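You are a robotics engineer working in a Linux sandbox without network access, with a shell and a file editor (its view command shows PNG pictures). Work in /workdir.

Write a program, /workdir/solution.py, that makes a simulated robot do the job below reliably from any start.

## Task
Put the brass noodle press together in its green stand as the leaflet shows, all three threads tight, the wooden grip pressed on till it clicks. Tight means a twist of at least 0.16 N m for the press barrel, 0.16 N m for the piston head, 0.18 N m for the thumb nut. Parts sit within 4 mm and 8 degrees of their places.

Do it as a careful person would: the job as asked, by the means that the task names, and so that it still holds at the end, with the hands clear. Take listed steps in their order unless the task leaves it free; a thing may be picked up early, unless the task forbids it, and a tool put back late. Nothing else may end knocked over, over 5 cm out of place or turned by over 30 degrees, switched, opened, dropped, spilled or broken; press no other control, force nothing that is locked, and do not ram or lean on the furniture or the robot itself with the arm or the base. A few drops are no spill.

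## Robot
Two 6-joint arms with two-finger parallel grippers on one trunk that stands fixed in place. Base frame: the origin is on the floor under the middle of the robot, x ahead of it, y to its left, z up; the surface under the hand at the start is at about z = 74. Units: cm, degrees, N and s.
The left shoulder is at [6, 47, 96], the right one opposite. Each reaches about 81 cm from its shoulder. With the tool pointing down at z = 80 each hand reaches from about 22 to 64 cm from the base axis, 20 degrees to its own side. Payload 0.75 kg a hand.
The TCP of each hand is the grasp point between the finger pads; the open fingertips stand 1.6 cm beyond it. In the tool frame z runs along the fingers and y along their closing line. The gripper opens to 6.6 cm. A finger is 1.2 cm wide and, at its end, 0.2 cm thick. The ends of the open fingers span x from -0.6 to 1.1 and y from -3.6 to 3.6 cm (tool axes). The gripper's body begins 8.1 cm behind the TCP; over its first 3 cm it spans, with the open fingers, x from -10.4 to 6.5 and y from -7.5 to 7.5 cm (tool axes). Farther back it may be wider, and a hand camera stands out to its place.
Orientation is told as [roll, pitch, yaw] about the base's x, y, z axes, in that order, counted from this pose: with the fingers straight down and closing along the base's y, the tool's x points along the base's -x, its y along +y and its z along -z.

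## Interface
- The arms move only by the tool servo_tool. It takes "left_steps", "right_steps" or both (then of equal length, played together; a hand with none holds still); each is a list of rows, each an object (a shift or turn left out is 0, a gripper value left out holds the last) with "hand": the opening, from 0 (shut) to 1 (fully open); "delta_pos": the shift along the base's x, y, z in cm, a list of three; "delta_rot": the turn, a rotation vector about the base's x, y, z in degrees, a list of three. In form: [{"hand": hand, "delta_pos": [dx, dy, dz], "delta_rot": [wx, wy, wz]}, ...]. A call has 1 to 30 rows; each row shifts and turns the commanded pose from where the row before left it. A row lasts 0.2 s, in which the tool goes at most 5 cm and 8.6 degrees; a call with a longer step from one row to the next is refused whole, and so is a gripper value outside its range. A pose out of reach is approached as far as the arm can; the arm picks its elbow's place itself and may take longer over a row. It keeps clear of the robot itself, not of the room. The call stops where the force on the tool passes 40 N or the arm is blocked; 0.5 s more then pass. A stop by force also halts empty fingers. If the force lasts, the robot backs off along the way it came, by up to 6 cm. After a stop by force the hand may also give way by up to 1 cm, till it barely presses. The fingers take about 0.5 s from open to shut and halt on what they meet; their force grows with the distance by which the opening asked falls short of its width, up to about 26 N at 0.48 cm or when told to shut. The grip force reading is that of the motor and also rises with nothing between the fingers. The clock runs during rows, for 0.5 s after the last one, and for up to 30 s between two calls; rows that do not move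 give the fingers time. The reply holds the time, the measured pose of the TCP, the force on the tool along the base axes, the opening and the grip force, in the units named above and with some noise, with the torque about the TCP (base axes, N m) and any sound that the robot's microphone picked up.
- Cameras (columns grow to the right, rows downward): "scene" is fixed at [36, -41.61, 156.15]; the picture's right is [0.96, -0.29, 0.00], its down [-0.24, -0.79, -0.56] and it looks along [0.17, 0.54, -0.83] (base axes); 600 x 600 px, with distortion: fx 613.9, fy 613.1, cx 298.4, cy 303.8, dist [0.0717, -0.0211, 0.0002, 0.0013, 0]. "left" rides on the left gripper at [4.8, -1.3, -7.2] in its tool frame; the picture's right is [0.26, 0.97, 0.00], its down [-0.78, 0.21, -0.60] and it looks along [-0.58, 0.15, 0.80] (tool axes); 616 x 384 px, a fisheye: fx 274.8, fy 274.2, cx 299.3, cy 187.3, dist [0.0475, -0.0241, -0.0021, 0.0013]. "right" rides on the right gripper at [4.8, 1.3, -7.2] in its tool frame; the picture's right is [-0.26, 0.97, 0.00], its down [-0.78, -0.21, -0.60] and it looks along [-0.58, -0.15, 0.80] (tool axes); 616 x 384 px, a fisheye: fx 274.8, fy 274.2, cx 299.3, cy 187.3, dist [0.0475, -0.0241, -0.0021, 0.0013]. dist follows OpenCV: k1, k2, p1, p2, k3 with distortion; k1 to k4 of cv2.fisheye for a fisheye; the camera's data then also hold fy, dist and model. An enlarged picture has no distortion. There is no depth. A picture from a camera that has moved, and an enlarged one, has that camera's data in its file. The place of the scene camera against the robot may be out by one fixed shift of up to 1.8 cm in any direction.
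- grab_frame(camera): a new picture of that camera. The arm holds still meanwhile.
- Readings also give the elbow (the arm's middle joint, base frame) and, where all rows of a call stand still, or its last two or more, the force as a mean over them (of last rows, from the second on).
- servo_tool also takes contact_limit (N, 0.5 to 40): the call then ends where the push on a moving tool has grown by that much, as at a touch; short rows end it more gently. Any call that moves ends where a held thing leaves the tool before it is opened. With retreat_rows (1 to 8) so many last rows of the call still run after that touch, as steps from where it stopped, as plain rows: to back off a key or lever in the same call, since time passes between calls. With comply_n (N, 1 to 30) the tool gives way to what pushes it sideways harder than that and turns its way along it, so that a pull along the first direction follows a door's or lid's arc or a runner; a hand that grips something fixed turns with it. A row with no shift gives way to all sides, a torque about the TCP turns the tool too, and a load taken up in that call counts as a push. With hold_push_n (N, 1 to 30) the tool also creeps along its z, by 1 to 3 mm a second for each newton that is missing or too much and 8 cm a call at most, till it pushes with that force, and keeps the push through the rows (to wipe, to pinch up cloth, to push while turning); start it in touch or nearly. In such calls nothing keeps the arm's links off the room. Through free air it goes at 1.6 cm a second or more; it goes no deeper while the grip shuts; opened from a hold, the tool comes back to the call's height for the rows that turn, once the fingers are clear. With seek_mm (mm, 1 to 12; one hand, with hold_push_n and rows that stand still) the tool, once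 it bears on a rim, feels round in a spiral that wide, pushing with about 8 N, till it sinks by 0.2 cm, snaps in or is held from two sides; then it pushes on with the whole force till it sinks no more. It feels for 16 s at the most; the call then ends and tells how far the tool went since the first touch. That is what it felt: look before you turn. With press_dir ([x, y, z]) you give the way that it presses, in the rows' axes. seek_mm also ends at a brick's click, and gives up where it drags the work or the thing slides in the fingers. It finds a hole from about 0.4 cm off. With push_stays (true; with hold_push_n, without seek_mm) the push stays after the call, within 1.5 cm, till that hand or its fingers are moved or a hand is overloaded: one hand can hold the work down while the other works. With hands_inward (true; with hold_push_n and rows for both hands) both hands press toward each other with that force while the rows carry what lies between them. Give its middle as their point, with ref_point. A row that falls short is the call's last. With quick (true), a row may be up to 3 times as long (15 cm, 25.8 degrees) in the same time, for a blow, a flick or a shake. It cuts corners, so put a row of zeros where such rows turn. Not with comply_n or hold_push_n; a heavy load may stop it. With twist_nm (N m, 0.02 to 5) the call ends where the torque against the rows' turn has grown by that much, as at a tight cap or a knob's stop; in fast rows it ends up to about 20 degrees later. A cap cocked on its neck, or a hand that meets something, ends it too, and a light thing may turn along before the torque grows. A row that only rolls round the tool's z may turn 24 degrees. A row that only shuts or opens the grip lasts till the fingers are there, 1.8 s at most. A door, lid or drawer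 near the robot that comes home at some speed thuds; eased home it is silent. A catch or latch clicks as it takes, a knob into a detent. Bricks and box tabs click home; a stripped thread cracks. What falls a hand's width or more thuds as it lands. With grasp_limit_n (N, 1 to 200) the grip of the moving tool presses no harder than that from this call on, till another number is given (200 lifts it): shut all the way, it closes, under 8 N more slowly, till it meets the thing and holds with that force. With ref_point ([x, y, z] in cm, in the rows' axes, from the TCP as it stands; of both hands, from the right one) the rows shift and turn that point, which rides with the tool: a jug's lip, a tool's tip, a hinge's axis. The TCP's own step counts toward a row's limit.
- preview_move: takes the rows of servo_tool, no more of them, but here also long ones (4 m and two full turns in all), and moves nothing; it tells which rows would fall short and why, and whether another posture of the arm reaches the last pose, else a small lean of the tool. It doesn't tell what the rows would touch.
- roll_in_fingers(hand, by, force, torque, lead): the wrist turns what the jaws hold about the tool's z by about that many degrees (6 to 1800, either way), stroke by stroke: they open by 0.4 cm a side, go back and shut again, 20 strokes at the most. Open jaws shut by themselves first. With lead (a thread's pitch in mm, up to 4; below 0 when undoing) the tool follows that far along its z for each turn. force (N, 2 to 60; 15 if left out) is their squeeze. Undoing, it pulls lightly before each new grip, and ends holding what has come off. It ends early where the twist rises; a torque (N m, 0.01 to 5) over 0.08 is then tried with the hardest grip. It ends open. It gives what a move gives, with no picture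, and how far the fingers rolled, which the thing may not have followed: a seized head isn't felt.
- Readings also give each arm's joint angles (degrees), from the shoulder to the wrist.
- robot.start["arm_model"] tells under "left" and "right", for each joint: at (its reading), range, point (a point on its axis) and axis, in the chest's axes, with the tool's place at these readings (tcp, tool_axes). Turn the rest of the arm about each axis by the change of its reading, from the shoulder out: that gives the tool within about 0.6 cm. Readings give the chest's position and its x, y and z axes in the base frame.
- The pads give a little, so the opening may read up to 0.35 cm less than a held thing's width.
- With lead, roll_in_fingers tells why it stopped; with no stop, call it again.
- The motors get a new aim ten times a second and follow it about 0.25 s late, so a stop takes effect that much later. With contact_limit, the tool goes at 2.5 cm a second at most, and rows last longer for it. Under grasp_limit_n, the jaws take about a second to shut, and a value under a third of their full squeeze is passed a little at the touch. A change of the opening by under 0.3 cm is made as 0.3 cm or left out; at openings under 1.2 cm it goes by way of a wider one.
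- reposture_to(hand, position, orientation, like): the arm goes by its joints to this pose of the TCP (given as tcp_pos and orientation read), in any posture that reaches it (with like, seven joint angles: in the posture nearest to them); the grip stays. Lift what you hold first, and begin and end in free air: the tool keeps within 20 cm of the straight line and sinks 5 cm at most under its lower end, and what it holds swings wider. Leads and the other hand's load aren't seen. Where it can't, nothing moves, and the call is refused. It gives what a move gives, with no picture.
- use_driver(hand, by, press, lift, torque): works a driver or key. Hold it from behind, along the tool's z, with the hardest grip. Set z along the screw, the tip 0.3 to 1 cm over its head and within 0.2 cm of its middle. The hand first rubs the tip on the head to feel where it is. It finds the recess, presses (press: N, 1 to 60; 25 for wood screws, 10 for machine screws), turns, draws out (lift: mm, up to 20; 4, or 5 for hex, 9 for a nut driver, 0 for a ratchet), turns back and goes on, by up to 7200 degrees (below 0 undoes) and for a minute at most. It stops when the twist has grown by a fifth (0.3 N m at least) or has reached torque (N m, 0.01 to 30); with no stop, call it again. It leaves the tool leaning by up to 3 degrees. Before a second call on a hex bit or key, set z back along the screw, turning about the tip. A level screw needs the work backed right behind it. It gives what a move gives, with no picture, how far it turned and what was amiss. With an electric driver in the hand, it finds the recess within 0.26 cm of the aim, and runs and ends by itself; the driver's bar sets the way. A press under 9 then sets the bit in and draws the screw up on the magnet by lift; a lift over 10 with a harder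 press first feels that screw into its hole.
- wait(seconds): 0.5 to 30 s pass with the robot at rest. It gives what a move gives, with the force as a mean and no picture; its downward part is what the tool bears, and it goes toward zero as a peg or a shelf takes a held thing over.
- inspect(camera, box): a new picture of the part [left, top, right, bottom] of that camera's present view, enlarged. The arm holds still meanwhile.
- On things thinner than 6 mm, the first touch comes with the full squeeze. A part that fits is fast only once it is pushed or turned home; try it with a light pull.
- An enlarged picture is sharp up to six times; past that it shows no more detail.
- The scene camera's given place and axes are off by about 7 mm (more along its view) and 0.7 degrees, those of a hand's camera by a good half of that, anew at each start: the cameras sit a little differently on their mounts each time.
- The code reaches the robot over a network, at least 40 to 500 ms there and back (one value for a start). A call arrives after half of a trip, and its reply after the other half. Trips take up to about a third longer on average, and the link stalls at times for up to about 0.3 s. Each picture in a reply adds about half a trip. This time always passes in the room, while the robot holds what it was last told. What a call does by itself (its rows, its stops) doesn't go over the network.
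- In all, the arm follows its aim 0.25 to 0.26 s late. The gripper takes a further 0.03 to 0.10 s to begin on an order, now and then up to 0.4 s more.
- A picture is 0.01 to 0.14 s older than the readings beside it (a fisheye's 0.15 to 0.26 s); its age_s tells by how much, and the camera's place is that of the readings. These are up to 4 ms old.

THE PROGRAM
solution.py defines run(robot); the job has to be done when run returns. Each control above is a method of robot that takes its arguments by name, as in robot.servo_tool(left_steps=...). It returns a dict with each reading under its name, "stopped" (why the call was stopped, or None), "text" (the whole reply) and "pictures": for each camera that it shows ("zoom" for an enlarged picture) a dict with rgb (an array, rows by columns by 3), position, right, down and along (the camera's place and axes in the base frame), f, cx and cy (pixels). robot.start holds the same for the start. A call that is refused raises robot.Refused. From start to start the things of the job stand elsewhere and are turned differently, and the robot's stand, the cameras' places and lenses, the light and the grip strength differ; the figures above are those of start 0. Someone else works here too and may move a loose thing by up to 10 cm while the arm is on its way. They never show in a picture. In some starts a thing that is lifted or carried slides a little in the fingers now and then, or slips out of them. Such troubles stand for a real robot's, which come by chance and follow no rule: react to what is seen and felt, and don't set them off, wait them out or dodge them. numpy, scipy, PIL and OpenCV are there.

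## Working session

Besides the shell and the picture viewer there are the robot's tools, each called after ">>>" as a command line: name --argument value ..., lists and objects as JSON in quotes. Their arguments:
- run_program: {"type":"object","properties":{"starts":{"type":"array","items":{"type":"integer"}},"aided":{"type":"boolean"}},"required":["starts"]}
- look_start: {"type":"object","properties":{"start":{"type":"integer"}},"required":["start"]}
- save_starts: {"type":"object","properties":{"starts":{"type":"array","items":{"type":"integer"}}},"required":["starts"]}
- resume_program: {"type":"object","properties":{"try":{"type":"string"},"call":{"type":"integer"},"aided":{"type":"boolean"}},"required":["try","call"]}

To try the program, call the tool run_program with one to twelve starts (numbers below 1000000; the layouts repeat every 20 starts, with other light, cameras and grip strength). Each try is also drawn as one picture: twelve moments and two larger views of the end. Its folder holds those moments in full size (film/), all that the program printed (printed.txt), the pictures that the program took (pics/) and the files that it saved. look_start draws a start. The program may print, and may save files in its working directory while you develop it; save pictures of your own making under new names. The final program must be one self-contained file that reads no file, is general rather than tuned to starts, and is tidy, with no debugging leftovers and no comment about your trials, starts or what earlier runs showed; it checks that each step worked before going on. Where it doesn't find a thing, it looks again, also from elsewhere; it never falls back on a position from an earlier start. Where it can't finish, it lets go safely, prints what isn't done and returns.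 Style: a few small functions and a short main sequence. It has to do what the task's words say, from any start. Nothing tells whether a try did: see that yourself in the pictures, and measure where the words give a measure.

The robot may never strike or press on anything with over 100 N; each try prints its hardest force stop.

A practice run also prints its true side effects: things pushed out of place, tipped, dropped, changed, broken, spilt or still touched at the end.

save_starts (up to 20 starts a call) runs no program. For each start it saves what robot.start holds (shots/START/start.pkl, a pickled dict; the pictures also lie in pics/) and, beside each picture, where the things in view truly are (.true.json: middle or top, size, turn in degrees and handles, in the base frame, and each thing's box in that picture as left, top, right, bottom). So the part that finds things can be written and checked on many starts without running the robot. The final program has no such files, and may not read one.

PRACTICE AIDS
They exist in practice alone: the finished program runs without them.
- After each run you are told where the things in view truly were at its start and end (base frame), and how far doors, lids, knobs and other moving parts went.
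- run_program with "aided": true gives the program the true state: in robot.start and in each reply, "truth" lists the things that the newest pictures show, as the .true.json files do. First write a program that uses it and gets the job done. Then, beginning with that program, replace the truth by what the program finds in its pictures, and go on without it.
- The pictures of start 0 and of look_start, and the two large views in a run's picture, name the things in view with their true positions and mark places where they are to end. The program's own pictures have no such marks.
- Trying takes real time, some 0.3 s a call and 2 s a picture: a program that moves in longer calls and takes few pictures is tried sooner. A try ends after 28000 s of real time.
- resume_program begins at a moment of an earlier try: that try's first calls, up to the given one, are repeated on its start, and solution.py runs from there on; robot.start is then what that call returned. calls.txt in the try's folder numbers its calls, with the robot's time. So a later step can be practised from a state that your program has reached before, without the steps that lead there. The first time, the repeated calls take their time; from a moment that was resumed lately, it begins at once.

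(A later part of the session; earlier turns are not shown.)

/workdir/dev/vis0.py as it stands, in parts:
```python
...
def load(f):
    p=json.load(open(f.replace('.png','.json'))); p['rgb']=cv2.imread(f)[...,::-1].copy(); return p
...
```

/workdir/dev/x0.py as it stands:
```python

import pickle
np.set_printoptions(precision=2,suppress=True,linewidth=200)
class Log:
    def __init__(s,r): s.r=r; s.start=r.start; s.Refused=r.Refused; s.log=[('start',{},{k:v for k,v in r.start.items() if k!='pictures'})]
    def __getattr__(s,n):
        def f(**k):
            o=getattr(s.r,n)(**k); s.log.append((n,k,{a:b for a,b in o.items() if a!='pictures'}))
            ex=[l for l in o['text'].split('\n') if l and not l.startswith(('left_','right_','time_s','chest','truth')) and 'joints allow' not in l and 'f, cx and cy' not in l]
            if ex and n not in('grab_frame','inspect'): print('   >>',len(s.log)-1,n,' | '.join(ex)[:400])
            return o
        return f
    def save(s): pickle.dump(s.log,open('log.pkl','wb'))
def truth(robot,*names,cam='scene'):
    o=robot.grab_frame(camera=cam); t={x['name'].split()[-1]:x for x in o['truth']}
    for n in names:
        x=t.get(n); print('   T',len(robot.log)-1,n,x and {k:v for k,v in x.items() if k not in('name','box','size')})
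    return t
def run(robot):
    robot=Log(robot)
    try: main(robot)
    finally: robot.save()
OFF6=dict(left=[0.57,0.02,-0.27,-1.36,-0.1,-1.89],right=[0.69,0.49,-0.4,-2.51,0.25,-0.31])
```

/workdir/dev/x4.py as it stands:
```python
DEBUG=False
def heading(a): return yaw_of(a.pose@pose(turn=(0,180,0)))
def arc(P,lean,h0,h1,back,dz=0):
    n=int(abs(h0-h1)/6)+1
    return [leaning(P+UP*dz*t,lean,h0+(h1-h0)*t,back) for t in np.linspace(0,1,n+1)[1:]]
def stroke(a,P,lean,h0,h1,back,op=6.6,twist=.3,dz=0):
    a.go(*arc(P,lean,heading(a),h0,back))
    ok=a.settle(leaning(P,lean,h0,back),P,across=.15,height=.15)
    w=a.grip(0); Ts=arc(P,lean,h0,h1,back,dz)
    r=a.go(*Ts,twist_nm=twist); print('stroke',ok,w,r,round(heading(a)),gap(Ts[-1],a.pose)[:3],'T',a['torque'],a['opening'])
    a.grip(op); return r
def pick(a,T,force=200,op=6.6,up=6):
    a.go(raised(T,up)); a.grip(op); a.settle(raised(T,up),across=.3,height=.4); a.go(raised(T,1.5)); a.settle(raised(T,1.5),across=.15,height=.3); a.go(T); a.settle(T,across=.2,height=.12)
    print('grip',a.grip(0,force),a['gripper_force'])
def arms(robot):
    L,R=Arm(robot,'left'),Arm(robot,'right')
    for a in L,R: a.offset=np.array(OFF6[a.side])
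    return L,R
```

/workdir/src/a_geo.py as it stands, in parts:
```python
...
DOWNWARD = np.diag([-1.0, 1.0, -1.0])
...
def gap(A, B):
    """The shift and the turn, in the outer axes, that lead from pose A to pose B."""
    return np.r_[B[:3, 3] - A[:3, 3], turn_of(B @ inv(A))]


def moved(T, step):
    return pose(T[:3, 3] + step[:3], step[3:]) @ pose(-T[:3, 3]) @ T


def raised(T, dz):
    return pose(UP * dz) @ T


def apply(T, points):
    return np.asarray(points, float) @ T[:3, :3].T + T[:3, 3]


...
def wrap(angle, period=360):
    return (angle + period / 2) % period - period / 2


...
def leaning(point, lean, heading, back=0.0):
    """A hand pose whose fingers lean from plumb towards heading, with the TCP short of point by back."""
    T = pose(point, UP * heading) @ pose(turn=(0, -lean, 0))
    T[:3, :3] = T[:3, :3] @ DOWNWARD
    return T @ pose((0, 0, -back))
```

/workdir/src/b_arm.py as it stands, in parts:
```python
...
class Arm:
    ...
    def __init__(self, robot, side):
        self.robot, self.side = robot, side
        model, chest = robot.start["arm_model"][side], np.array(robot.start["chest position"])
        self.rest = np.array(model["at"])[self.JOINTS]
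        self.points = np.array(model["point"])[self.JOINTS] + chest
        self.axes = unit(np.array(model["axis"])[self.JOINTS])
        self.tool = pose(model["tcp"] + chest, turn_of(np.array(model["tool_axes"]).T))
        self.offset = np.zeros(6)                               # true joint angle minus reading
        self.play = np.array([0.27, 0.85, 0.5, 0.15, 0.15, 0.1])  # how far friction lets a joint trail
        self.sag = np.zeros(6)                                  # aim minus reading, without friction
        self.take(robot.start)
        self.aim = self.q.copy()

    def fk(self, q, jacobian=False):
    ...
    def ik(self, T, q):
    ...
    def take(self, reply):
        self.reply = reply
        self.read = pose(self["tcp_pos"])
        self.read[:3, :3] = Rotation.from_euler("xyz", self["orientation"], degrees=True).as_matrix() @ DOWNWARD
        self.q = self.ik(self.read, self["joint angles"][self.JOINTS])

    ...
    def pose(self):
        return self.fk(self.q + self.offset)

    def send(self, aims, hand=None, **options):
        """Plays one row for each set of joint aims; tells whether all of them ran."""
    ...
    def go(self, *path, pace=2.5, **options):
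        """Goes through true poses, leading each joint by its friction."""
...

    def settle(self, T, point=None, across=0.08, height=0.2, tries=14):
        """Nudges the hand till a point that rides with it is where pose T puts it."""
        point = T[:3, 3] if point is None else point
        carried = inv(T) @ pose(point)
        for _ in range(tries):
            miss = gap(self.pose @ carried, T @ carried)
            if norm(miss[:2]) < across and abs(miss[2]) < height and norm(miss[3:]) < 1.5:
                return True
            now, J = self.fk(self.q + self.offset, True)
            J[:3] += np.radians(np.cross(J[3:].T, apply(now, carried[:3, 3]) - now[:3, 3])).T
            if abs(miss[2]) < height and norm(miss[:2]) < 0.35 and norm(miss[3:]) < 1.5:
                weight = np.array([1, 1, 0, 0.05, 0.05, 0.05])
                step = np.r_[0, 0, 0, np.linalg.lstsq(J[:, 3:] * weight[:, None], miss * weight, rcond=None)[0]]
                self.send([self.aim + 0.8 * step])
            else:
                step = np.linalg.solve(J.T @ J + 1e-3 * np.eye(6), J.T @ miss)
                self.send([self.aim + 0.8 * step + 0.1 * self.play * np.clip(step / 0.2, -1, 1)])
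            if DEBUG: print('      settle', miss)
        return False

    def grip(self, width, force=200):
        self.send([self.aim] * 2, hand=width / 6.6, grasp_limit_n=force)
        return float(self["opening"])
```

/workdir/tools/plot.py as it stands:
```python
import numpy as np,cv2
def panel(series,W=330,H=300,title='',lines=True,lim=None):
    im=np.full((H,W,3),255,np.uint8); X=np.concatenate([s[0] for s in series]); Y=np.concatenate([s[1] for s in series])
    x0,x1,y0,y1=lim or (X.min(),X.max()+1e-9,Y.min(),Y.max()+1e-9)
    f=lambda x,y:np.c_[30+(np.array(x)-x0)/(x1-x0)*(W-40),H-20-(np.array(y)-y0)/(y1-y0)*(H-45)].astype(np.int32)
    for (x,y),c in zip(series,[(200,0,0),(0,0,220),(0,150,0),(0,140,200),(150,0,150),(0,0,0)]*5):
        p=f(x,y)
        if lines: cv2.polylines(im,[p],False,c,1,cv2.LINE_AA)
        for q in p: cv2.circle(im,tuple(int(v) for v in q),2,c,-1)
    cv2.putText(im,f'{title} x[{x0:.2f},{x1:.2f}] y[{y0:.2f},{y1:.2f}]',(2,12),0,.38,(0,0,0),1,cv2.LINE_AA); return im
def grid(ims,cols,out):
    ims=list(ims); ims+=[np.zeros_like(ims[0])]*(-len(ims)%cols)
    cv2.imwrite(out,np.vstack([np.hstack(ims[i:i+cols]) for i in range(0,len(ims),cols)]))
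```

View /tmp/m.png

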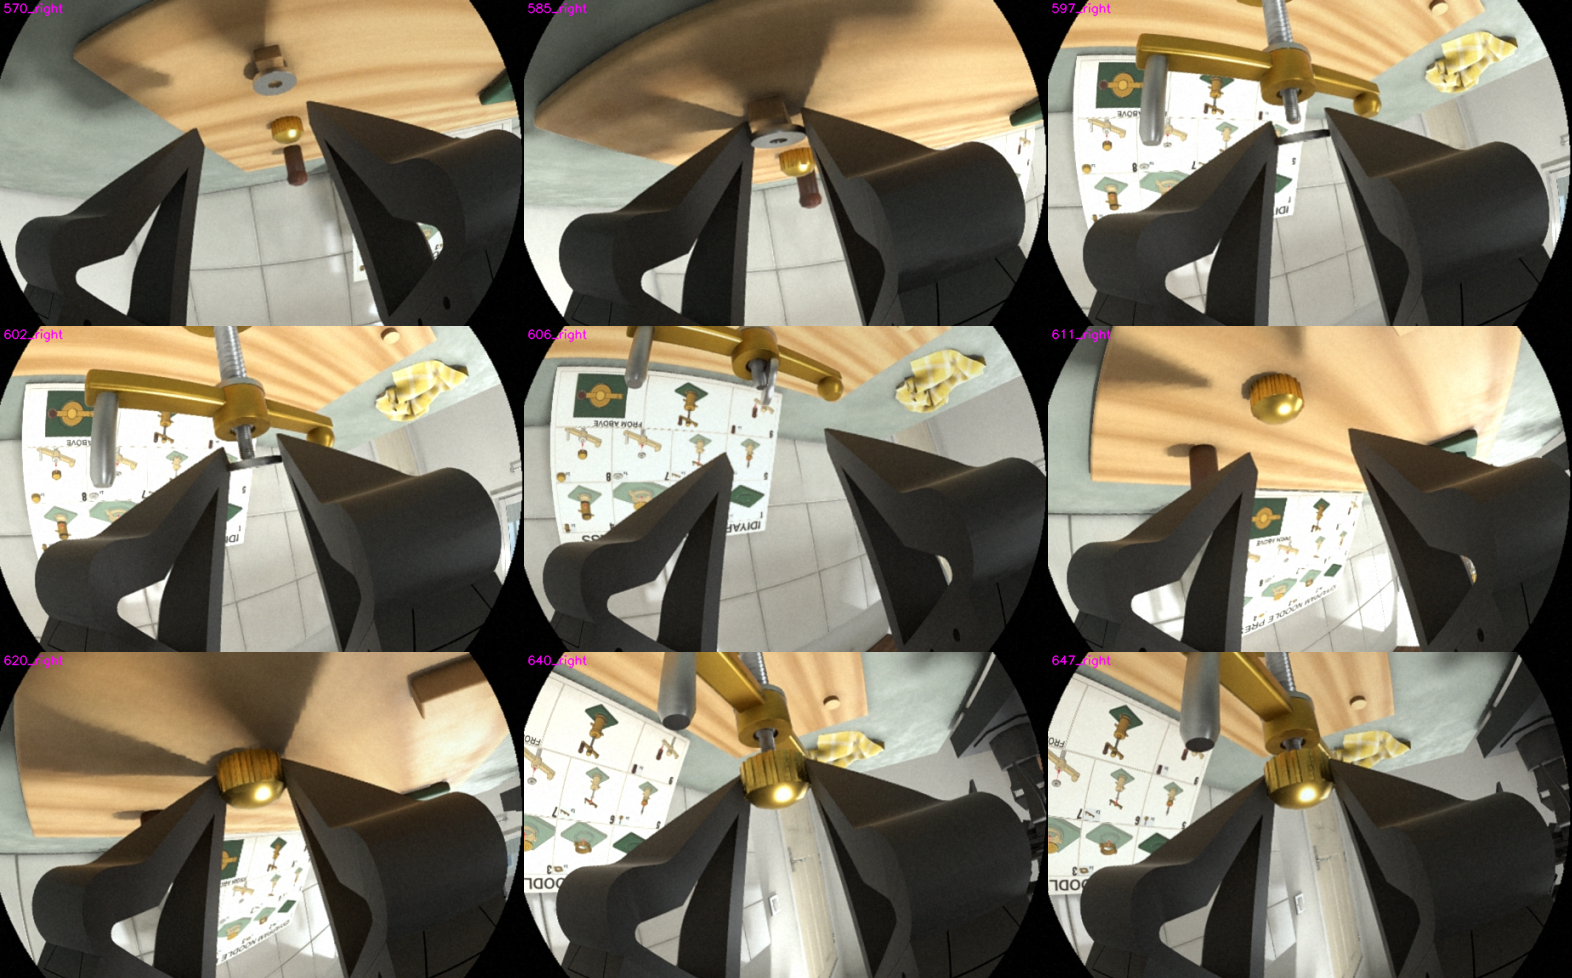

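```bash
cd /workdir; cat > dev/x6.py <<'E'
def main(robot):
    L,R=arms(robot); a=R; a.offset*=0
    T=leaning((51,4,96),43,48); o=Rotation.from_matrix(T[:3,:3]@DOWNWARD).as_euler('xyz',degrees=True)
    a.take(robot.reposture_to(hand='right',position=T[:3,3].tolist(),orientation=o.tolist()))
    a.aim=a.ik(T,a.q); q0=a.aim.copy(); print(a.reply['text'][:200])
    out=[]
    def step(d,n=1,tag=0):
        C=a.fk(a.aim); qs=[a.ik(moved(C,np.array(d,float)*(i+1)/n),a.aim) for i in range(n)]
        a.send(qs); out.append(np.r_[tag,a.reply['time_s'],a.aim,a.q,gap(T,a.fk(a.aim)),gap(T,a.read)])
    for i in range(5): step([0]*6,tag=0)
    for i in range(12): step([0,0,1e-3*(-1)**i,0,0,0],tag=1)
    for i in range(40): step([0,0,-.05,0,0,0],tag=2)
    for i in range(10): step([0,0,-.3,0,0,0],3,tag=3)
    for i in range(16): step([0,0,.3,0,0,0],3,tag=4)
    for i in range(20): step([.03,-.03,0,0,0,0],tag=5)
    for i in range(20): step([-.03,-.03,0,0,0,0],tag=6)
    np.save('o.npy',out)
E
cat src/a_geo.py src/b_arm.py dev/x0.py dev/x4.py dev/x6.py > solution.py
```

```text
(no output)
```

>>> run_program --starts '[6]' --aided true

```text
start 6: the program ran to its end; ended at 129 s after 124 calls; force stops 0; side effects: none; picture: runs/019_start6/film.png
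truly, at the start (base frame, cm): lugged ring middle [48.1, 20.0, 75.6], turned -80.0 degrees; noodle disc middle [48.1, 31.0, 76.0], turned -90.0 degrees; press crank middle [47.1, -13.2, 76.7], turned -78.0 degrees; steel washer middle [47.1, -24.0, 75.8], turned -90.0 degrees; press barrel middle [61.1, 24.0, 79.1], turned -105.0 degrees; piston head middle [62.1, -13.0, 81.3], turned -90.0 degrees; thumb nut middle [55.1, -24.0, 75.8], turned -90.0 degrees; crank grip middle [63.1, -24.0, 77.1], turned -90.0 degrees; press stand middle [51.1, 4.0, 75.9], turned -90.0 degrees; press board middle [57.1, 4.0, 74.9], turned -90.0 degrees
truly, at the end (base frame, cm): lugged ring middle [48.1, 20.0, 75.6], turned -80.0 degrees; noodle disc middle [48.1, 31.0, 76.0], turned -90.0 degrees; press crank middle [47.1, -13.2, 76.7], turned -78.0 degrees; steel washer middle [47.1, -24.0, 75.8], turned -90.0 degrees; press barrel middle [61.1, 24.0, 79.1], turned -105.0 degrees; piston head middle [62.1, -13.0, 81.3], turned -90.0 degrees; thumb nut middle [55.1, -24.0, 75.8], turned -90.0 degrees; crank grip middle [63.1, -24.0, 77.1], turned -90.0 degrees; press stand middle [51.1, 4.0, 75.9], turned -90.0 degrees; press board middle [57.1, 4.0, 74.9], turned -90.0 degrees; noodle press leaflet middle [84.6, 5.4, 87.3], turned -90.0 degrees
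time_s: 2.6
left_tcp_pos: [30.89, 17.22, 107.87]
left_orientation: [0.8, 0.9, -0.2]
left_force: [0.0, -1.0, 0.3]
left_torque: [-0.03, -0.14, 0.04]
left_opening: 6.59
left_gripper_force: 0.0
left_joint
```

```bash
cd /workdir; python3 - <<'E'
import numpy as np,sys; sys.path.insert(0,'tools')
from plot import *
np.set_printoptions(precision=2,suppress=True,linewidth=200)
d=np.load('runs/019_start6/o.npy'); i=np.arange(len(d))
for r in d[:17]: print(r[:2],r[2:8]-r[8:14],r[20:])
ims=[panel([(i,d[:,2+j]-d[:,8+j])],W=600,H=220,title=f'lead {j}') for j in range(6)]
ims+=[panel([(i,d[:,20+j]-d[:,14+j])],W=600,H=220,title=f'err {j}') for j in range(6)]
grid(ims,3,'/tmp/m.png')
E
```

```text
[0.  3.5] [-0.15 -0.68 -0.89  0.02 -0.73  0.61] [-0.45 -0.26 -1.64 -2.02  1.19  0.6 ]
[0.  4.5] [-0.14 -0.73 -0.78  0.01 -0.79  0.63] [-0.43 -0.25 -1.63 -2.02  1.19  0.6 ]
[0.  5.5] [-0.13 -0.75 -0.76  0.01 -0.69  0.64] [-0.4  -0.23 -1.62 -1.94  1.12  0.6 ]
[0.  6.4] [-0.13 -0.79 -0.67  0.   -0.73  0.64] [-0.39 -0.22 -1.61 -1.94  1.12  0.6 ]
[0.  7.3] [-0.14 -0.8  -0.63  0.12 -0.77  0.47] [-0.38 -0.22 -1.6  -1.94  1.12  0.5 ]
[1.  8.3] [-0.14 -0.85 -0.52  0.11 -0.83  0.48] [-0.36 -0.21 -1.59 -1.94  1.12  0.5 ]
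[1.  9.2] [-0.13 -0.81 -0.63  0.1  -0.67  0.49] [-0.35 -0.21 -1.58 -1.87  1.06  0.5 ]
[ 1.  10.1] [-0.12 -0.79 -0.68  0.1  -0.63  0.5 ] [-0.35 -0.22 -1.59 -1.87  1.06  0.5 ]
[ 1.  11.1] [-0.11 -0.8  -0.63  0.09 -0.66  0.52] [-0.34 -0.22 -1.58 -1.87  1.06  0.5 ]
[ 1. 12.] [-0.08 -0.8  -0.63 -0.1  -0.66  0.69] [-0.34 -0.22 -1.58 -1.82  1.11  0.57]
[ 1. 13.] [-0.08 -0.84 -0.56 -0.1  -0.69  0.69] [-0.33 -0.21 -1.58 -1.82  1.11  0.57]
[ 1.  13.9] [-0.07 -0.85 -0.52 -0.11 -0.72  0.7 ] [-0.32 -0.21 -1.57 -1.82  1.11  0.57]
[ 1.  14.9] [-0.08 -0.87 -0.48  0.01 -0.74  0.53] [-0.31 -0.21 -1.57 -1.82  1.12  0.47]
[ 1.  15.8] [-0.08 -0.83 -0.61  0.   -0.56  0.53] [-0.3  -0.21 -1.57 -1.74  1.05  0.47]
[ 1.  16.8] [-0.08 -0.85 -0.57  0.01 -0.58  0.52] [-0.3  -0.2  -1.57 -1.74  1.05  0.47]
[ 1.  17.8] [-0.07 -0.86 -0.53 -0.   -0.61  0.54] [-0.29 -0.2  -1.56 -1.74  1.05  0.47]
[ 1.  18.7] [-0.04 -0.95 -0.35  0.11 -0.6   0.25] [-0.2  -0.2  -1.53 -1.62  1.04  0.23]
```

View /tmp/m.png

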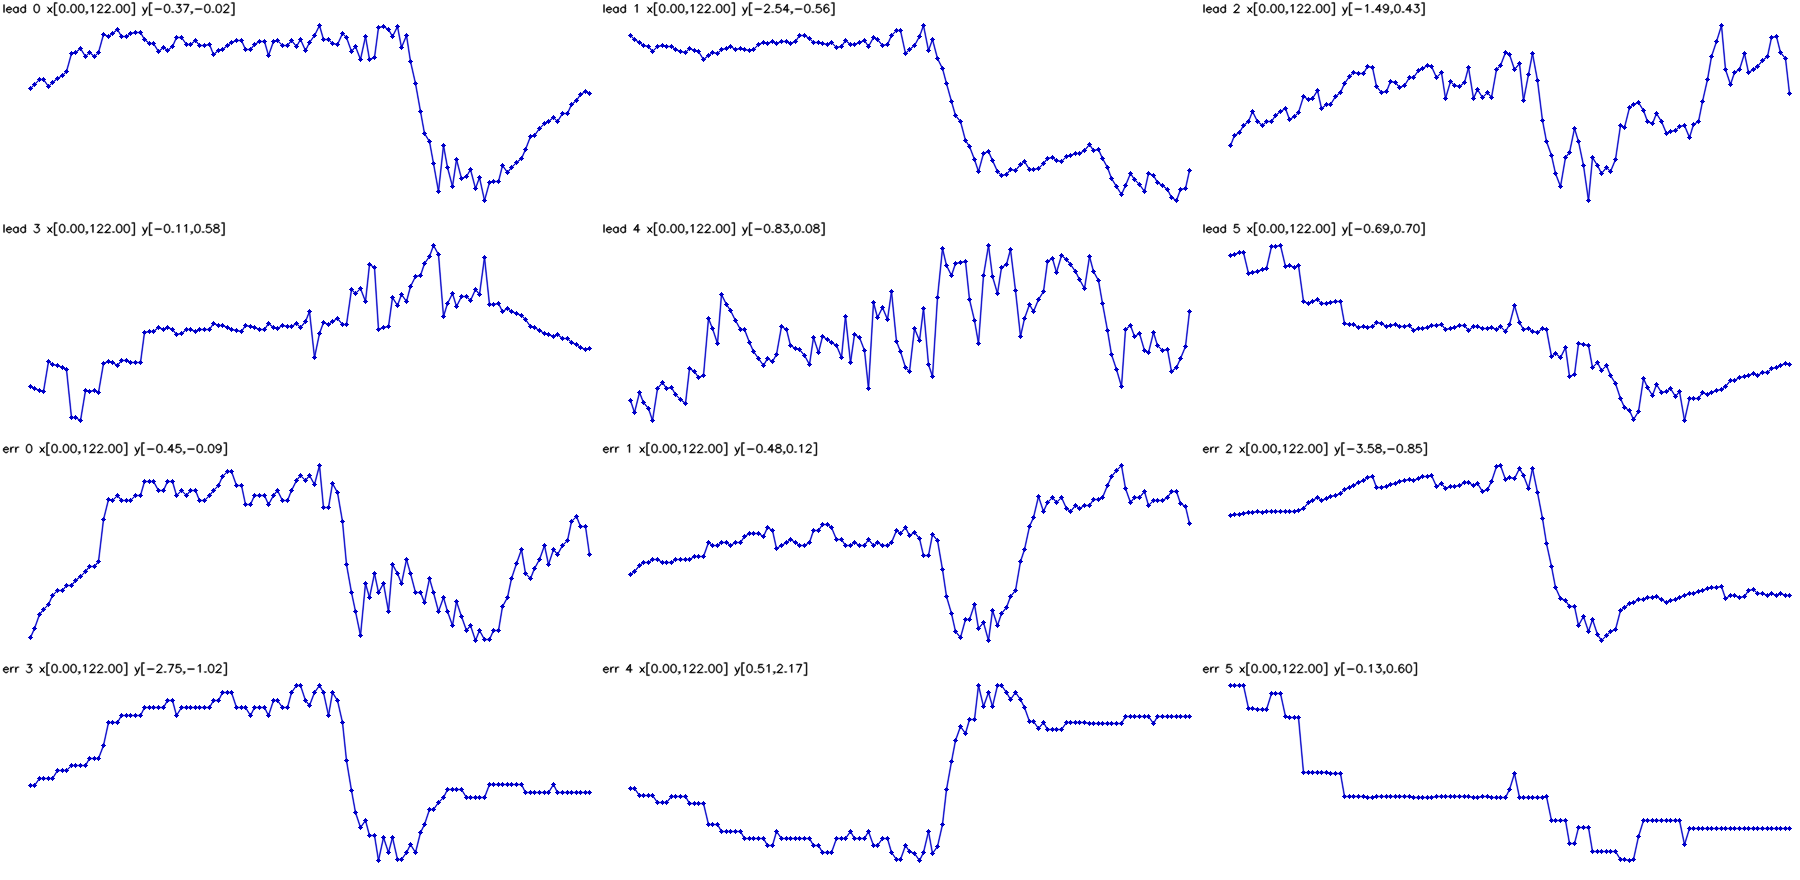

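```bash
cd /workdir; python3 - <<'E'
s=open('src/b_arm.py').read()
a=s.index('    def settle('); b=s.index('    def grip(')
s=s[:a]+'''    def nudge(self, step, **options):
        return self.send([self.ik(moved(self.fk(self.aim), np.array(step, float)), self.aim)], **options)

    def settle(self, T, point=None, across=0.1, height=0.1, tries=25):
        """Brings a point that rides with the hand to where pose T puts it, from above and in small steps."""
        carried = inv(T) @ pose(T[:3, 3] if point is None else point)
        for _ in range(tries):
            miss = gap(self.pose @ carried, T @ carried)
            off, askew = norm(miss[:2]), norm(miss[3:]) > 1.3
            if DEBUG: print('      settle', miss, self['force'])
            if off < across and abs(miss[2]) < height and not askew:
                return True
            if miss[2] > height + 0.1:
                self.go(raised(T, 0.4))
                continue
            wait = min(1.5 * max(off - across, 0), max(-miss[2], 0))
            drop = np.clip(0.8 * (miss[2] + wait), -0.8, 0.15)
            self.nudge([*miss[:2], drop, *(miss[3:] * askew * 0.8)])
        return False

    def home(self, T):
        """Goes to a pose by the joints, after which the commanded pose is known exactly."""
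        angles = Rotation.from_matrix(T[:3, :3] @ DOWNWARD).as_euler("xyz", degrees=True)
        self.take(self.robot.reposture_to(hand=self.side, position=T[:3, 3].tolist(), orientation=angles.tolist(),
                                          like=self["joint angles"].tolist()))
        self.aim = self.ik(T, self.q)

'''+s[b:]
s=s.replace("np.array([0.27, 0.85, 0.5, 0.15, 0.15, 0.1])","np.array([0.2, 0.8, 0.5, 0.15, 0.2, 0.15])").replace("self.sag = np.zeros(6)      ","self.sag = np.array([0, -1.2, -0.5, 0, -0.3, 0])")
open('src/b_arm.py','w').write(s)
s=open('dev/x4.py').read()
a=s.index('def pick('); b=s.index('def arms')
s=s[:a]+'''def pick(a,T,force=200,op=6.6,up=6):
    a.go(raised(T,up),hand=op/6.6); a.go(raised(T,1.5)); print(a.settle(T,across=.12,height=.1))
    print('grip',a.grip(0,force),a['gripper_force'],gap(T,a.pose))
'''+s[b:]
open('dev/x4.py','w').write(s)
E
cat > dev/x5.py <<'E'
DEBUG=True
def main(robot):
    L,R=arms(robot)
    R.go(R.pose@pose((0,0,-7))); R.home(leaning((44,-20,99),43,0)); R.go(leaning((45,-24,88),43,-5))
    T=leaning((47.1,-24,75.95),43,-5,back=1.0)
    pick(R,T,op=4); R.go(raised(T,22)); print(gap(raised(T,22),R.pose)); truth(robot,'washer'); 
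    P=np.array([51.0,4.0,95.6+.25]); T=leaning(P,43,45,back=1.0)
    R.go(raised(T,3)); R.go(raised(T,1.5)); truth(robot,'head','washer'); R.settle(raised(T,.25),P,across=.06); truth(robot,'head','washer'); robot.grab_frame(camera='right')
    for dz in(0,-.25,-.5):
        R.settle(raised(T,dz),P,tries=4); truth(robot,'head','washer')
    robot.grab_frame(camera='right')
    R.grip(4); t=truth(robot,'head','washer'); R.go(raised(T,4)); robot.grab_frame(camera='right')
E
cat src/a_geo.py src/b_arm.py dev/x0.py dev/x4.py dev/x5.py > solution.py
```

```text
(no output)
```

>>> resume_program --try "017_start6" --call 506 --aided true

```text
start 6: the program ran to its end; ended at 717 s after 62 calls; force stops 0; side effects: none; picture: runs/020_start6/film.png
truly, at the start (base frame, cm): lugged ring middle [48.1, 20.0, 75.6], turned -80.0 degrees; noodle disc middle [48.1, 31.0, 76.0], turned -90.0 degrees; press crank middle [47.1, -13.2, 76.7], turned -78.0 degrees; steel washer middle [47.1, -24.0, 75.8], turned -90.0 degrees; press barrel middle [61.1, 24.0, 79.1], turned -105.0 degrees; piston head middle [62.1, -13.0, 81.3], turned -90.0 degrees; thumb nut middle [55.1, -24.0, 75.8], turned -90.0 degrees; crank grip middle [63.1, -24.0, 77.1], turned -90.0 degrees; press stand middle [51.1, 4.0, 75.9], turned -90.0 degrees; press board middle [57.1, 4.0, 74.9], turned -90.0 degrees
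truly, at the end (base frame, cm): lugged ring middle [51.0, 4.0, 77.0], turned -91.0 degrees; press crank middle [51.1, 4.0, 94.7], turned -94.0 degrees; steel washer middle [50.9, 4.2, 95.4], turned -6.0 degrees; press barrel middle [51.0, 4.0, 81.0], turned -177.0 degrees; piston head middle [51.0, 4.0, 89.2], turned -70.0 degrees; thumb nut middle [55.1, -24.0, 75.8], turned -90.0 degrees; crank grip middle [63.1, -24.0, 77.1], turned -90.0 degrees; press stand middle [51.1, 4.0, 75.9], turned -90.0 degrees; press board middle [57.1, 4.0, 74.9], turned -90.0 degrees; noodle press leaflet middle [84.6, 5.4, 87.3], turned -90.0 degrees; yellow napkin middle [52.6, 56.5, 75.6], its own corners [[56.7, 60.0, 74.1], [61.0, 49.7, 75.0], [53.3, 43.6, 74.1], [39.4, 67.2, 74.1]], 34% lying open
 -70.0, 'tilt': 0, 'foot_top_z': [82.7, 95.6]}
   T 41 washer None
      settle [ 0.11  0.02 -0.33 -0.05  1.27  0.5 ] [13.  16.2  0.4]
      settle [ 0.15  0.22 -0.18  0.68  1.13  0.52] [-4.5 -6.  -3.8]
   >> 44 servo_tool right hand out of reach, approached as far as the arm can: row 1 (row 1: joint 4 at its end (1 is at the shoulder); short by 0.3 cm and 2.0 degrees)
      settle [ 0.15  0.22 -0.21  0.73  1.18  0.5 ] [-3.8 -6.7 -4.8]
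      settle [ 0.12  0.04 -0.93  0.09  1.01  0.79] [-11.  -13.3  -3.1]
   T 47 head {'centre': [51.0, 4.0, 89.2], 'yaw': -70.0, 'tilt': 0, 'foot_top_z': [82.7, 95.6]}
   T 47 washer {'centre': [51.1, 4.4, 96.7], 'yaw': -41.0, 'tilt': 1, 'foot_top_z': [96.5, 96.9]}
      settle [ 0.02 -0.16 -1.17 -0.41  1.35  0.62] [-2.4 -3.8  1.3]
   >> 48 servo_tool right hand out of reach, approached as far as the arm can: row 1 (row 1: joint 4 at its end (1 is at the shoulder); short by 0.8 cm and 2.0 degrees)
      settle [-0.02 -0.21 -1.2  -0.6   1.45  0.55] [-0.4 -0.3  2.6]
      settle [ 0.14 -0.04 -0.5  -0.03  1.03  0.57] [3.1 3.2 4.5]
      settle [ 0.14 -0.1  -0.29 -0.21  1.12  0.47] [2.8 1.6 3.8]
   T 52 head {'centre': [51.0, 4.0, 89.2], 'yaw': -70.0, 'tilt': 0, 'foot_top_z': [82.7, 95.6]}
   T 52 washer {'centre': [51.0, 4.3, 95.8], 'yaw': -41.0, 'tilt': 0, 'foot_top_z': [95.6, 95.9]}
      settle [ 0.11 -0.15 -0.55 -0.42  1.34  0.46] [3.6 4.2 5.5]
   >> 53 servo_tool right hand out of reach, approached as far as the arm can: row 1 (row 1: joint 4 at its end (1 is at the shoulder); short by 0.4 cm and 2.0 degrees)
      settle [ 0.1  -0.15 -0.51 -0.42  1.34  0.45] [2.3 3.8 5.8]
      settle [ 0.11 -0.11 -0.52  0.02  1.08  0.73] [ -8.9 -10.7   1.9]
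   >> 55 servo_tool right hand out of reach, approached as far as the arm can: row 1 (row 1: joint 4 at its end (1 is at the shoulder); short by 0.5 cm and 2.0 degrees)
      settle [ 0.11 -0.11 -0.51  0.09  1.01  0.73] [ -7.1 -10.7   2.5]
   T 57 head {'centre': [51.1, 4.0, 89.2], 'yaw': -70.0, 'tilt': 0, 'foot_top_z': [82.7, 95.6]}
   T 57 washer {'centre': [51.0, 4.3, 95.8], 'yaw': -41.0, 'tilt': 0, 'foot_top_z': [95.6, 95.9]}
   T 60 head {'centre': [51.0, 4.0, 89.2], 'yaw': -70.0, 'tilt': 0, 'foot_top_z': [82.7, 95.6]}
   T 60 washer {'centre': [50.8, 4.2, 95.3], 'yaw': 2.0, 'tilt': 73, 'foot_top_z': [93.9, 96.7]}
   >> 61 servo_tool right hand out of reach, approached as far as the arm can: row 1 (row 1: joint 4 at its end (1 is at the shoulder); short by 2.3 cm and 3.0 degrees)
```

```bash
cd /workdir; cat runs/020_start6/printed.txt | cut -c1-250 | head -30; tail -1 runs/020_start6/calls.txt
```

```text
      settle [-0.03 -0.12 -1.42 -0.07 -0.44 -0.34] [-6.3 -4.6  5.1]
      settle [-0.12 -0.24 -0.82 -0.35 -0.04 -0.43] [-2.9 -1.9  4.2]
      settle [-0.22 -0.27 -0.61 -0.75  0.37 -0.66] [1.6 2.4 3.8]
      settle [-0.02  0.01 -0.37 -0.77  0.35 -0.67] [2.  2.8 2.9]
      settle [ 0.02  0.08 -0.01 -0.79  0.23 -0.58] [-0.1  1.7  3.9]
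True
grip 2.07 27.5 [-0.01 -0.15 -0.02  0.76 -0.53  0.39]
[-0.19 -0.55  0.13  0.02 -0.05 -0.84]
   T 12 washer None
   >> 13 servo_tool right hand out of reach, approached as far as the arm can: row 12 (row 12: joint 4 at its end (1 is at the shoulder); short by 1.0 cm and 2.0 degrees)
   T 15 head {'centre': [51.0, 4.0, 89.2], 'yaw': -70.0, 'tilt': 0, 'foot_top_z': [82.7, 95.6]}
   T 15 washer None
      settle [-0.17 -0.02 -1.36  0.24  1.29  1.03] [ -9.2 -11.1  -0.8]
   >> 16 servo_tool right hand out of reach, approached as far as the arm can: row 1 (row 1: joint 4 at its end (1 is at the shoulder); short by 0.8 cm and 3.0 degrees)
      settle [-0.19 -0.13 -1.48  0.03  1.63  0.88] [-7.  -7.4 -0.1]
      settle [-0.06 -0.09 -0.9   0.19  1.24  0.82] [5.  4.8 3.6]
   >> 18 servo_tool right hand out of reach, approached as far as the arm can: row 1 (row 1: joint 4 at its end (1 is at the shoulder); short by 0.7 cm and 2.0 degrees)
      settle [-0.02 -0.07 -0.85  0.26  1.16  0.72] [3.9 5.6 3.1]
      settle [ 0.15 -0.13 -0.52  0.34  0.96  0.54] [2.9 2.6 3.6]
      settle [ 0.14 -0.2  -0.39  0.22  0.99  0.56] [2.  2.5 5.1]
      settle [ 0.2  -0.15 -0.17  0.41  0.89  0.52] [3.3 3.5 3.8]
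      settle [ 0.29 -0.07  0.18  0.38  0.59  0.5 ] [3.7 6.8 4.1]
      settle [0.11 0.05 0.19 0.49 0.68 0.54] [2.2 5.4 2.6]
      settle [-0.01  0.25  0.24  0.95  0.84  0.65] [-12.7 -14.   -2.1]
   >> 25 servo_tool right hand out of reach, approached as far as the arm can: row 1 (row 1: joint 4 at its end (1 is at the shoulder); short by 1.0 cm and 3.0 degrees)
      settle [-0.04  0.25  0.23  1.    0.89  0.72] [-10.9 -13.4  -2. ]
      settle [-0.16  0.05 -0.4   0.43  1.18  0.84] [ -9.  -12.4  -2.2]
      settle [-0.15  0.04 -0.41  0.38  1.13  0.77] [-7.1 -9.6 -0.9]
      settle [ 0.04 -0.31 -0.5  -0.08  1.41  0.71] [6.6 5.9 4.3]
   >> 29 servo_tool right hand out of reach, approached as far as the arm can: row 1 (row 1: joint 4 at its end (1 is at the shoulder); short by 0.5 cm and 2.0 degrees)
568 716.4 s grab_frame
```

```bash
cd /workdir; python3 - <<'E'
import pickle
log=pickle.load(open('runs/020_start6/log.pkl','rb'))
for i,(n,k,o) in enumerate(log[:16]): print(i,n,o['right_joint angles'],o['right_tcp_pos'],k.get('like'))
E
```

```text
0 start [41.7, 44.7, 0.0, 41.7, 27.1, 56.8, -37.4] [51.1, 3.33, 100.86] None
1 servo_tool [39.2, 31.2, 0.0, 52.1, 28.4, 57.9, -39.3] [49.5, -1.11, 108.62] None
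2 reposture_to [47.6, 6.8, 0.0, 107.8, 134.6, -44.5, -105.2] [44.13, -20.07, 97.74] [39.2, 31.2, 0.0, 52.1, 28.4, 57.9, -39.3]
3 servo_tool [42.5, 14.6, 0.0, 120.3, 116.3, -33.6, -78.3] [44.35, -25.33, 87.15] None
4 servo_tool [41.3, 23.6, 0.0, 119.4, 102.2, -30.7, -62.6] [45.79, -25.35, 82.2] None
5 servo_tool [41.3, 31.0, 0.0, 117.7, 90.9, -29.7, -49.8] [46.39, -24.71, 78.13] None
6 servo_tool [41.3, 32.2, 0.0, 117.6, 87.9, -29.8, -46.6] [46.5, -24.61, 77.54] None
7 servo_tool [41.2, 32.6, 0.0, 117.6, 85.7, -29.7, -44.3] [46.61, -24.59, 77.34] None
8 servo_tool [41.0, 32.7, 0.0, 118.4, 84.2, -29.7, -42.8] [46.41, -24.87, 77.11] None
9 servo_tool [41.0, 33.2, 0.0, 118.4, 83.4, -29.7, -41.7] [46.38, -24.94, 76.75] None
10 servo_tool [41.0, 33.3, 0.0, 118.4, 83.1, -30.0, -41.3] [46.39, -25.02, 76.72] None
11 servo_tool [41.2, 4.1, 0.0, 109.4, 136.4, -44.8, -104.4] [45.9, -24.98, 98.53] NoneTraceback (most recent call last):
  File "<stdin>", line 3, in <module>
KeyError: 'right_joint angles'
```

```bash
cd /workdir; python3 - <<'E'
s=open('src/b_arm.py').read()
a=s.index('    def home('); b=s.index('    def grip(')
s=s[:a]+'''    def posture(self, T):
        """The joint angles for a pose, with the elbow up and the wrist not flipped."""
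        x, y, _ = apply(T, (0, 0, -20)) - self.points[1]
        q = self.ik(T, [np.degrees(np.arctan2(y, x)) * self.axes[0, 2], 30, 80, 0, 45, 0])
        return wrap(q if wrap(q[4]) > 0 else q * [1, 1, 1, 1, -1, 1] + [0, 0, 0, 180, 0, 180])

    def home(self, T):
        """Goes to a pose by the joints, after which the commanded pose is known exactly."""
        self.aim = self.posture(T)
        angles = Rotation.from_matrix(T[:3, :3] @ DOWNWARD).as_euler("xyz", degrees=True)
        self.take(self.robot.reposture_to(hand=self.side, position=T[:3, 3].tolist(), orientation=angles.tolist(),
                                          like=np.insert(self.aim, 2, 0).tolist()))

'''+s[b:]
open('src/b_arm.py','w').write(s)
E
cat >> dev/x4.py <<'E'
def inhand(robot,a,name):
    t=truth(robot,name,cam=a.side)[name]; return apply(inv(a.pose),t['centre'])
def over(T,rel,target): return pose(np.array(target)-apply(T,rel))@T
E
cat > dev/x5.py <<'E'
DEBUG=True
def main(robot):
    L,R=arms(robot)
    R.go(R.pose@pose((0,0,-7))); R.home(leaning((44,-20,99),43,0)); print(R.q); R.go(leaning((45,-24,88),43,-5))
    T=leaning((47.1,-24,75.95),43,-5,back=1.0)
    pick(R,T,op=4); R.go(raised(T,22)); print(gap(raised(T,22),R.pose)); truth(robot,'washer',cam='right'); 
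    P=np.array([51.0,4.0,95.6+.15]); T=leaning(P,43,45,back=1.0)
    R.go(raised(T,3)); R.go(raised(T,1.5)); T=over(T,inhand(robot,R,'washer'),P); R.settle(raised(T,.25),P,across=.06); truth(robot,'head','washer',cam='right')
    for dz in(0,-.25,-.5):
        R.settle(raised(T,dz),P,tries=4); truth(robot,'head','washer',cam='right')
    R.grip(4); t=truth(robot,'head','washer',cam='right'); R.go(raised(T,4)); robot.grab_frame(camera='right')
E
cat src/a_geo.py src/b_arm.py dev/x0.py dev/x4.py dev/x5.py > solution.py
```

```text
(no output)
```

>>> resume_program --try "017_start6" --call 506 --aided true

```text
start 6: the program ran to its end; ended at 716 s after 60 calls; force stops 0; side effects: none; picture: runs/021_start6/film.png
truly, at the start (base frame, cm): lugged ring middle [48.1, 20.0, 75.6], turned -80.0 degrees; noodle disc middle [48.1, 31.0, 76.0], turned -90.0 degrees; press crank middle [47.1, -13.2, 76.7], turned -78.0 degrees; steel washer middle [47.1, -24.0, 75.8], turned -90.0 degrees; press barrel middle [61.1, 24.0, 79.1], turned -105.0 degrees; piston head middle [62.1, -13.0, 81.3], turned -90.0 degrees; thumb nut middle [55.1, -24.0, 75.8], turned -90.0 degrees; crank grip middle [63.1, -24.0, 77.1], turned -90.0 degrees; press stand middle [51.1, 4.0, 75.9], turned -90.0 degrees; press board middle [57.1, 4.0, 74.9], turned -90.0 degrees
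truly, at the end (base frame, cm): lugged ring middle [51.0, 4.0, 77.0], turned -91.0 degrees; press crank middle [51.0, 3.9, 94.7], turned -92.0 degrees; steel washer middle [51.0, 3.9, 94.5], turned -40.0 degrees; press barrel middle [51.0, 4.0, 81.0], turned -178.0 degrees; piston head middle [51.0, 4.0, 89.2], turned -70.0 degrees; thumb nut middle [55.1, -24.0, 75.8], turned -90.0 degrees; crank grip middle [63.1, -24.0, 77.1], turned -90.0 degrees; press stand middle [51.1, 4.0, 75.9], turned -90.0 degrees; press board middle [57.1, 4.0, 74.9], turned -90.0 degrees; noodle press leaflet middle [84.6, 5.4, 87.3], turned -90.0 degrees; yellow napkin middle [52.6, 56.5, 75.6], its own corners [[56.7, 60.0, 74.1], [61.0, 49.7, 75.0], [53.3, 43.6, 74.1], [39.4, 67.2, 74.1]], 34% lying open
.21  0.42] [-2.  -4.3 -4.9]
      settle [-0.06 -0.14 -1.12 -0.67  0.68  0.42] [-0.3 -2.   0. ]
      settle [ 0.01 -0.22 -0.5  -0.93  0.85  0.18] [ 9.7 10.2  2.7]
      settle [ 0.14 -0.08  0.27 -0.61  0.59  0.12] [12.6 14.8  1.3]
      settle [ 0.22 -0.07 -0.48 -0.37  0.01  0.21] [-10.9 -11.8  -3.1]
      settle [ 0.   -0.07 -0.5  -0.43  0.08  0.31] [-13.2 -14.2  -3.3]
      settle [-0.12 -0.16 -0.65 -0.93  0.43  0.24] [1.1 0.8 3.2]
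      settle [-0.16 -0.05 -0.14 -0.81  0.39  0.18] [3.3 6.2 4.1]
      settle [-0.07  0.04  0.23 -0.61  0.17  0.17] [5.7 7.3 3.7]
      settle [-0.04  0.17 -0.26  0.36  0.08 -0.23] [-10.6 -11.8  -2.2]
      settle [ 0.02 -0.01 -0.41  0.34  0.2  -0.35] [-10.6 -13.6  -3.8]
   T 41 head {'centre': [51.0, 4.0, 89.2], 'yaw': -70.0, 'tilt': 0, 'foot_top_z': [82.7, 95.6]}
   T 41 washer {'centre': [51.1, 4.1, 96.6], 'yaw': -40.0, 'tilt': 2, 'foot_top_z': [96.4, 96.8]}
      settle [-0.02 -0.09 -0.74  0.16  0.3  -0.42] [-5.1 -7.1  1.1]
      settle [-0.08 -0.22 -0.54 -0.3   0.69 -0.54] [2.5 3.8 4.4]
      settle [-0.01 -0.19  0.07 -0.31  0.68 -0.59] [ 9.7 12.   5.6]
      settle [ 0.04 -0.14  0.08 -0.48  0.65 -0.64] [11.5 14.1  5.2]
   T 46 head {'centre': [51.0, 3.9, 89.2], 'yaw': -70.0, 'tilt': 0, 'foot_top_z': [82.7, 95.6]}
   T 46 washer {'centre': [51.0, 3.9, 95.4], 'yaw': -39.0, 'tilt': 2, 'foot_top_z': [95.2, 95.6]}
      settle [ 0.08 -0.05 -0.17 -0.55  0.72 -0.66] [10.6 14.1  4.4]
      settle [ 0.11  0.13  0.16 -0.21  0.35 -0.66] [5.5 6.7 1.5]
      settle [ 0.17  0.26  0.25  0.06  0.06 -0.54] [-10.1  -8.3  -2.8]
      settle [ 0.01  0.16 -0.18  0.58  0.16 -0.06] [-11.4 -15.1  -2.5]
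   T 51 head {'centre': [51.0, 4.0, 89.2], 'yaw': -70.0, 'tilt': 0, 'foot_top_z': [82.7, 95.6]}
   T 51 washer {'centre': [51.1, 3.9, 95.8], 'yaw': -40.0, 'tilt': 2, 'foot_top_z': [95.5, 96.0]}
      settle [-0.03  0.09 -0.43  0.62  0.22  0.12] [-11.3 -14.9  -2.3]
      settle [-0.08  0.04 -0.34  0.62  0.22  0.12] [ -8.2 -12.    1.3]
      settle [-0.15 -0.05 -0.36  0.35  0.52  0.2 ] [-6.1 -7.7  2.8]
      settle [-0.22 -0.16 -0.39 -0.04  0.83  0.11] [5.  3.1 6.4]
   T 56 head {'centre': [51.0, 4.0, 89.2], 'yaw': -70.0, 'tilt': 0, 'foot_top_z': [82.7, 95.6]}
   T 56 washer {'centre': [51.1, 4.1, 95.7], 'yaw': -40.0, 'tilt': 2, 'foot_top_z': [95.5, 95.9]}
   T 58 head {'centre': [51.0, 4.0, 89.2], 'yaw': -70.0, 'tilt': 0, 'foot_top_z': [82.7, 95.6]}
   T 58 washer {'centre': [51.0, 3.9, 94.5], 'yaw': -40.0, 'tilt': 0, 'foot_top_z': [94.3, 94.6]}
```

```bash
cd /workdir; cat runs/021_start6/printed.txt | cut -c1-250 | head -22; tail -1 runs/021_start6/calls.txt
```

```text
[ 47.61   6.93 107.52 -45.06  45.26  74.45]
      settle [-0.17  0.06 -1.47 -0.19  0.21  0.3 ] [-5.6 -5.5  5. ]
      settle [-0.1  -0.11 -0.8  -0.28  0.4   0.2 ] [-3.5 -4.1  4.5]
      settle [-0.15 -0.16 -0.43 -0.56  0.72  0.  ] [-0.2 -0.5  4.4]
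      settle [-0.14 -0.23 -0.3  -0.75  1.04 -0.12] [2.5 2.9 3.1]
      settle [ 0.12  0.   -0.06 -0.65  0.8  -0.29] [2.8 3.2 2.6]
True
grip 2.07 27.0 [-0.16 -0.05  0.03  0.74 -0.71  0.06]
[-0.15 -0.43  0.12  0.01 -0.22 -0.61]
   T 12 washer {'centre': [47.0, -24.4, 97.8], 'yaw': -91.0, 'tilt': 2, 'foot_top_z': [97.6, 98.0]}
   T 15 washer {'centre': [51.2, 4.2, 96.9], 'yaw': -40.0, 'tilt': 2, 'foot_top_z': [96.7, 97.1]}
      settle [-0.2  -0.2  -0.9  -0.04 -0.02 -0.2 ] [11.8 12.5  2.4]
      settle [ 0.07 -0.05  0.06  0.45 -0.24 -0.35] [14.9 16.   0.5]
      settle [ 0.11 -0.04  0.01  0.33 -0.22 -0.43] [11.3 13.3 -1.7]
      settle [ 0.13 -0.06  0.01  0.33 -0.22 -0.43] [11.1 14.2  0.5]
      settle [ 0.14 -0.07  0.    0.33 -0.22 -0.43] [10.6 13.9 -0.4]
      settle [ 0.16 -0.07 -0.02  0.34 -0.22 -0.53] [ 1.4  2.6 -2.7]
      settle [ 0.1   0.03 -0.03  0.41 -0.3  -0.62] [-0.4  2.1 -3.4]
      settle [ 0.03  0.11 -0.06  0.41 -0.31 -0.62] [-5.1 -5.3 -4.8]
      settle [ 0.02  0.08 -0.16  0.41 -0.31 -0.61] [-7.4 -6.1 -4.3]
      settle [-0.05  0.03 -0.42  0.16 -0.13 -0.58] [-9.3 -8.1 -3.5]
      settle [-0.16 -0.08 -0.64 -0.18  0.24 -0.59] [0.6 1.8 1. ]
566 715.6 s grab_frame
```

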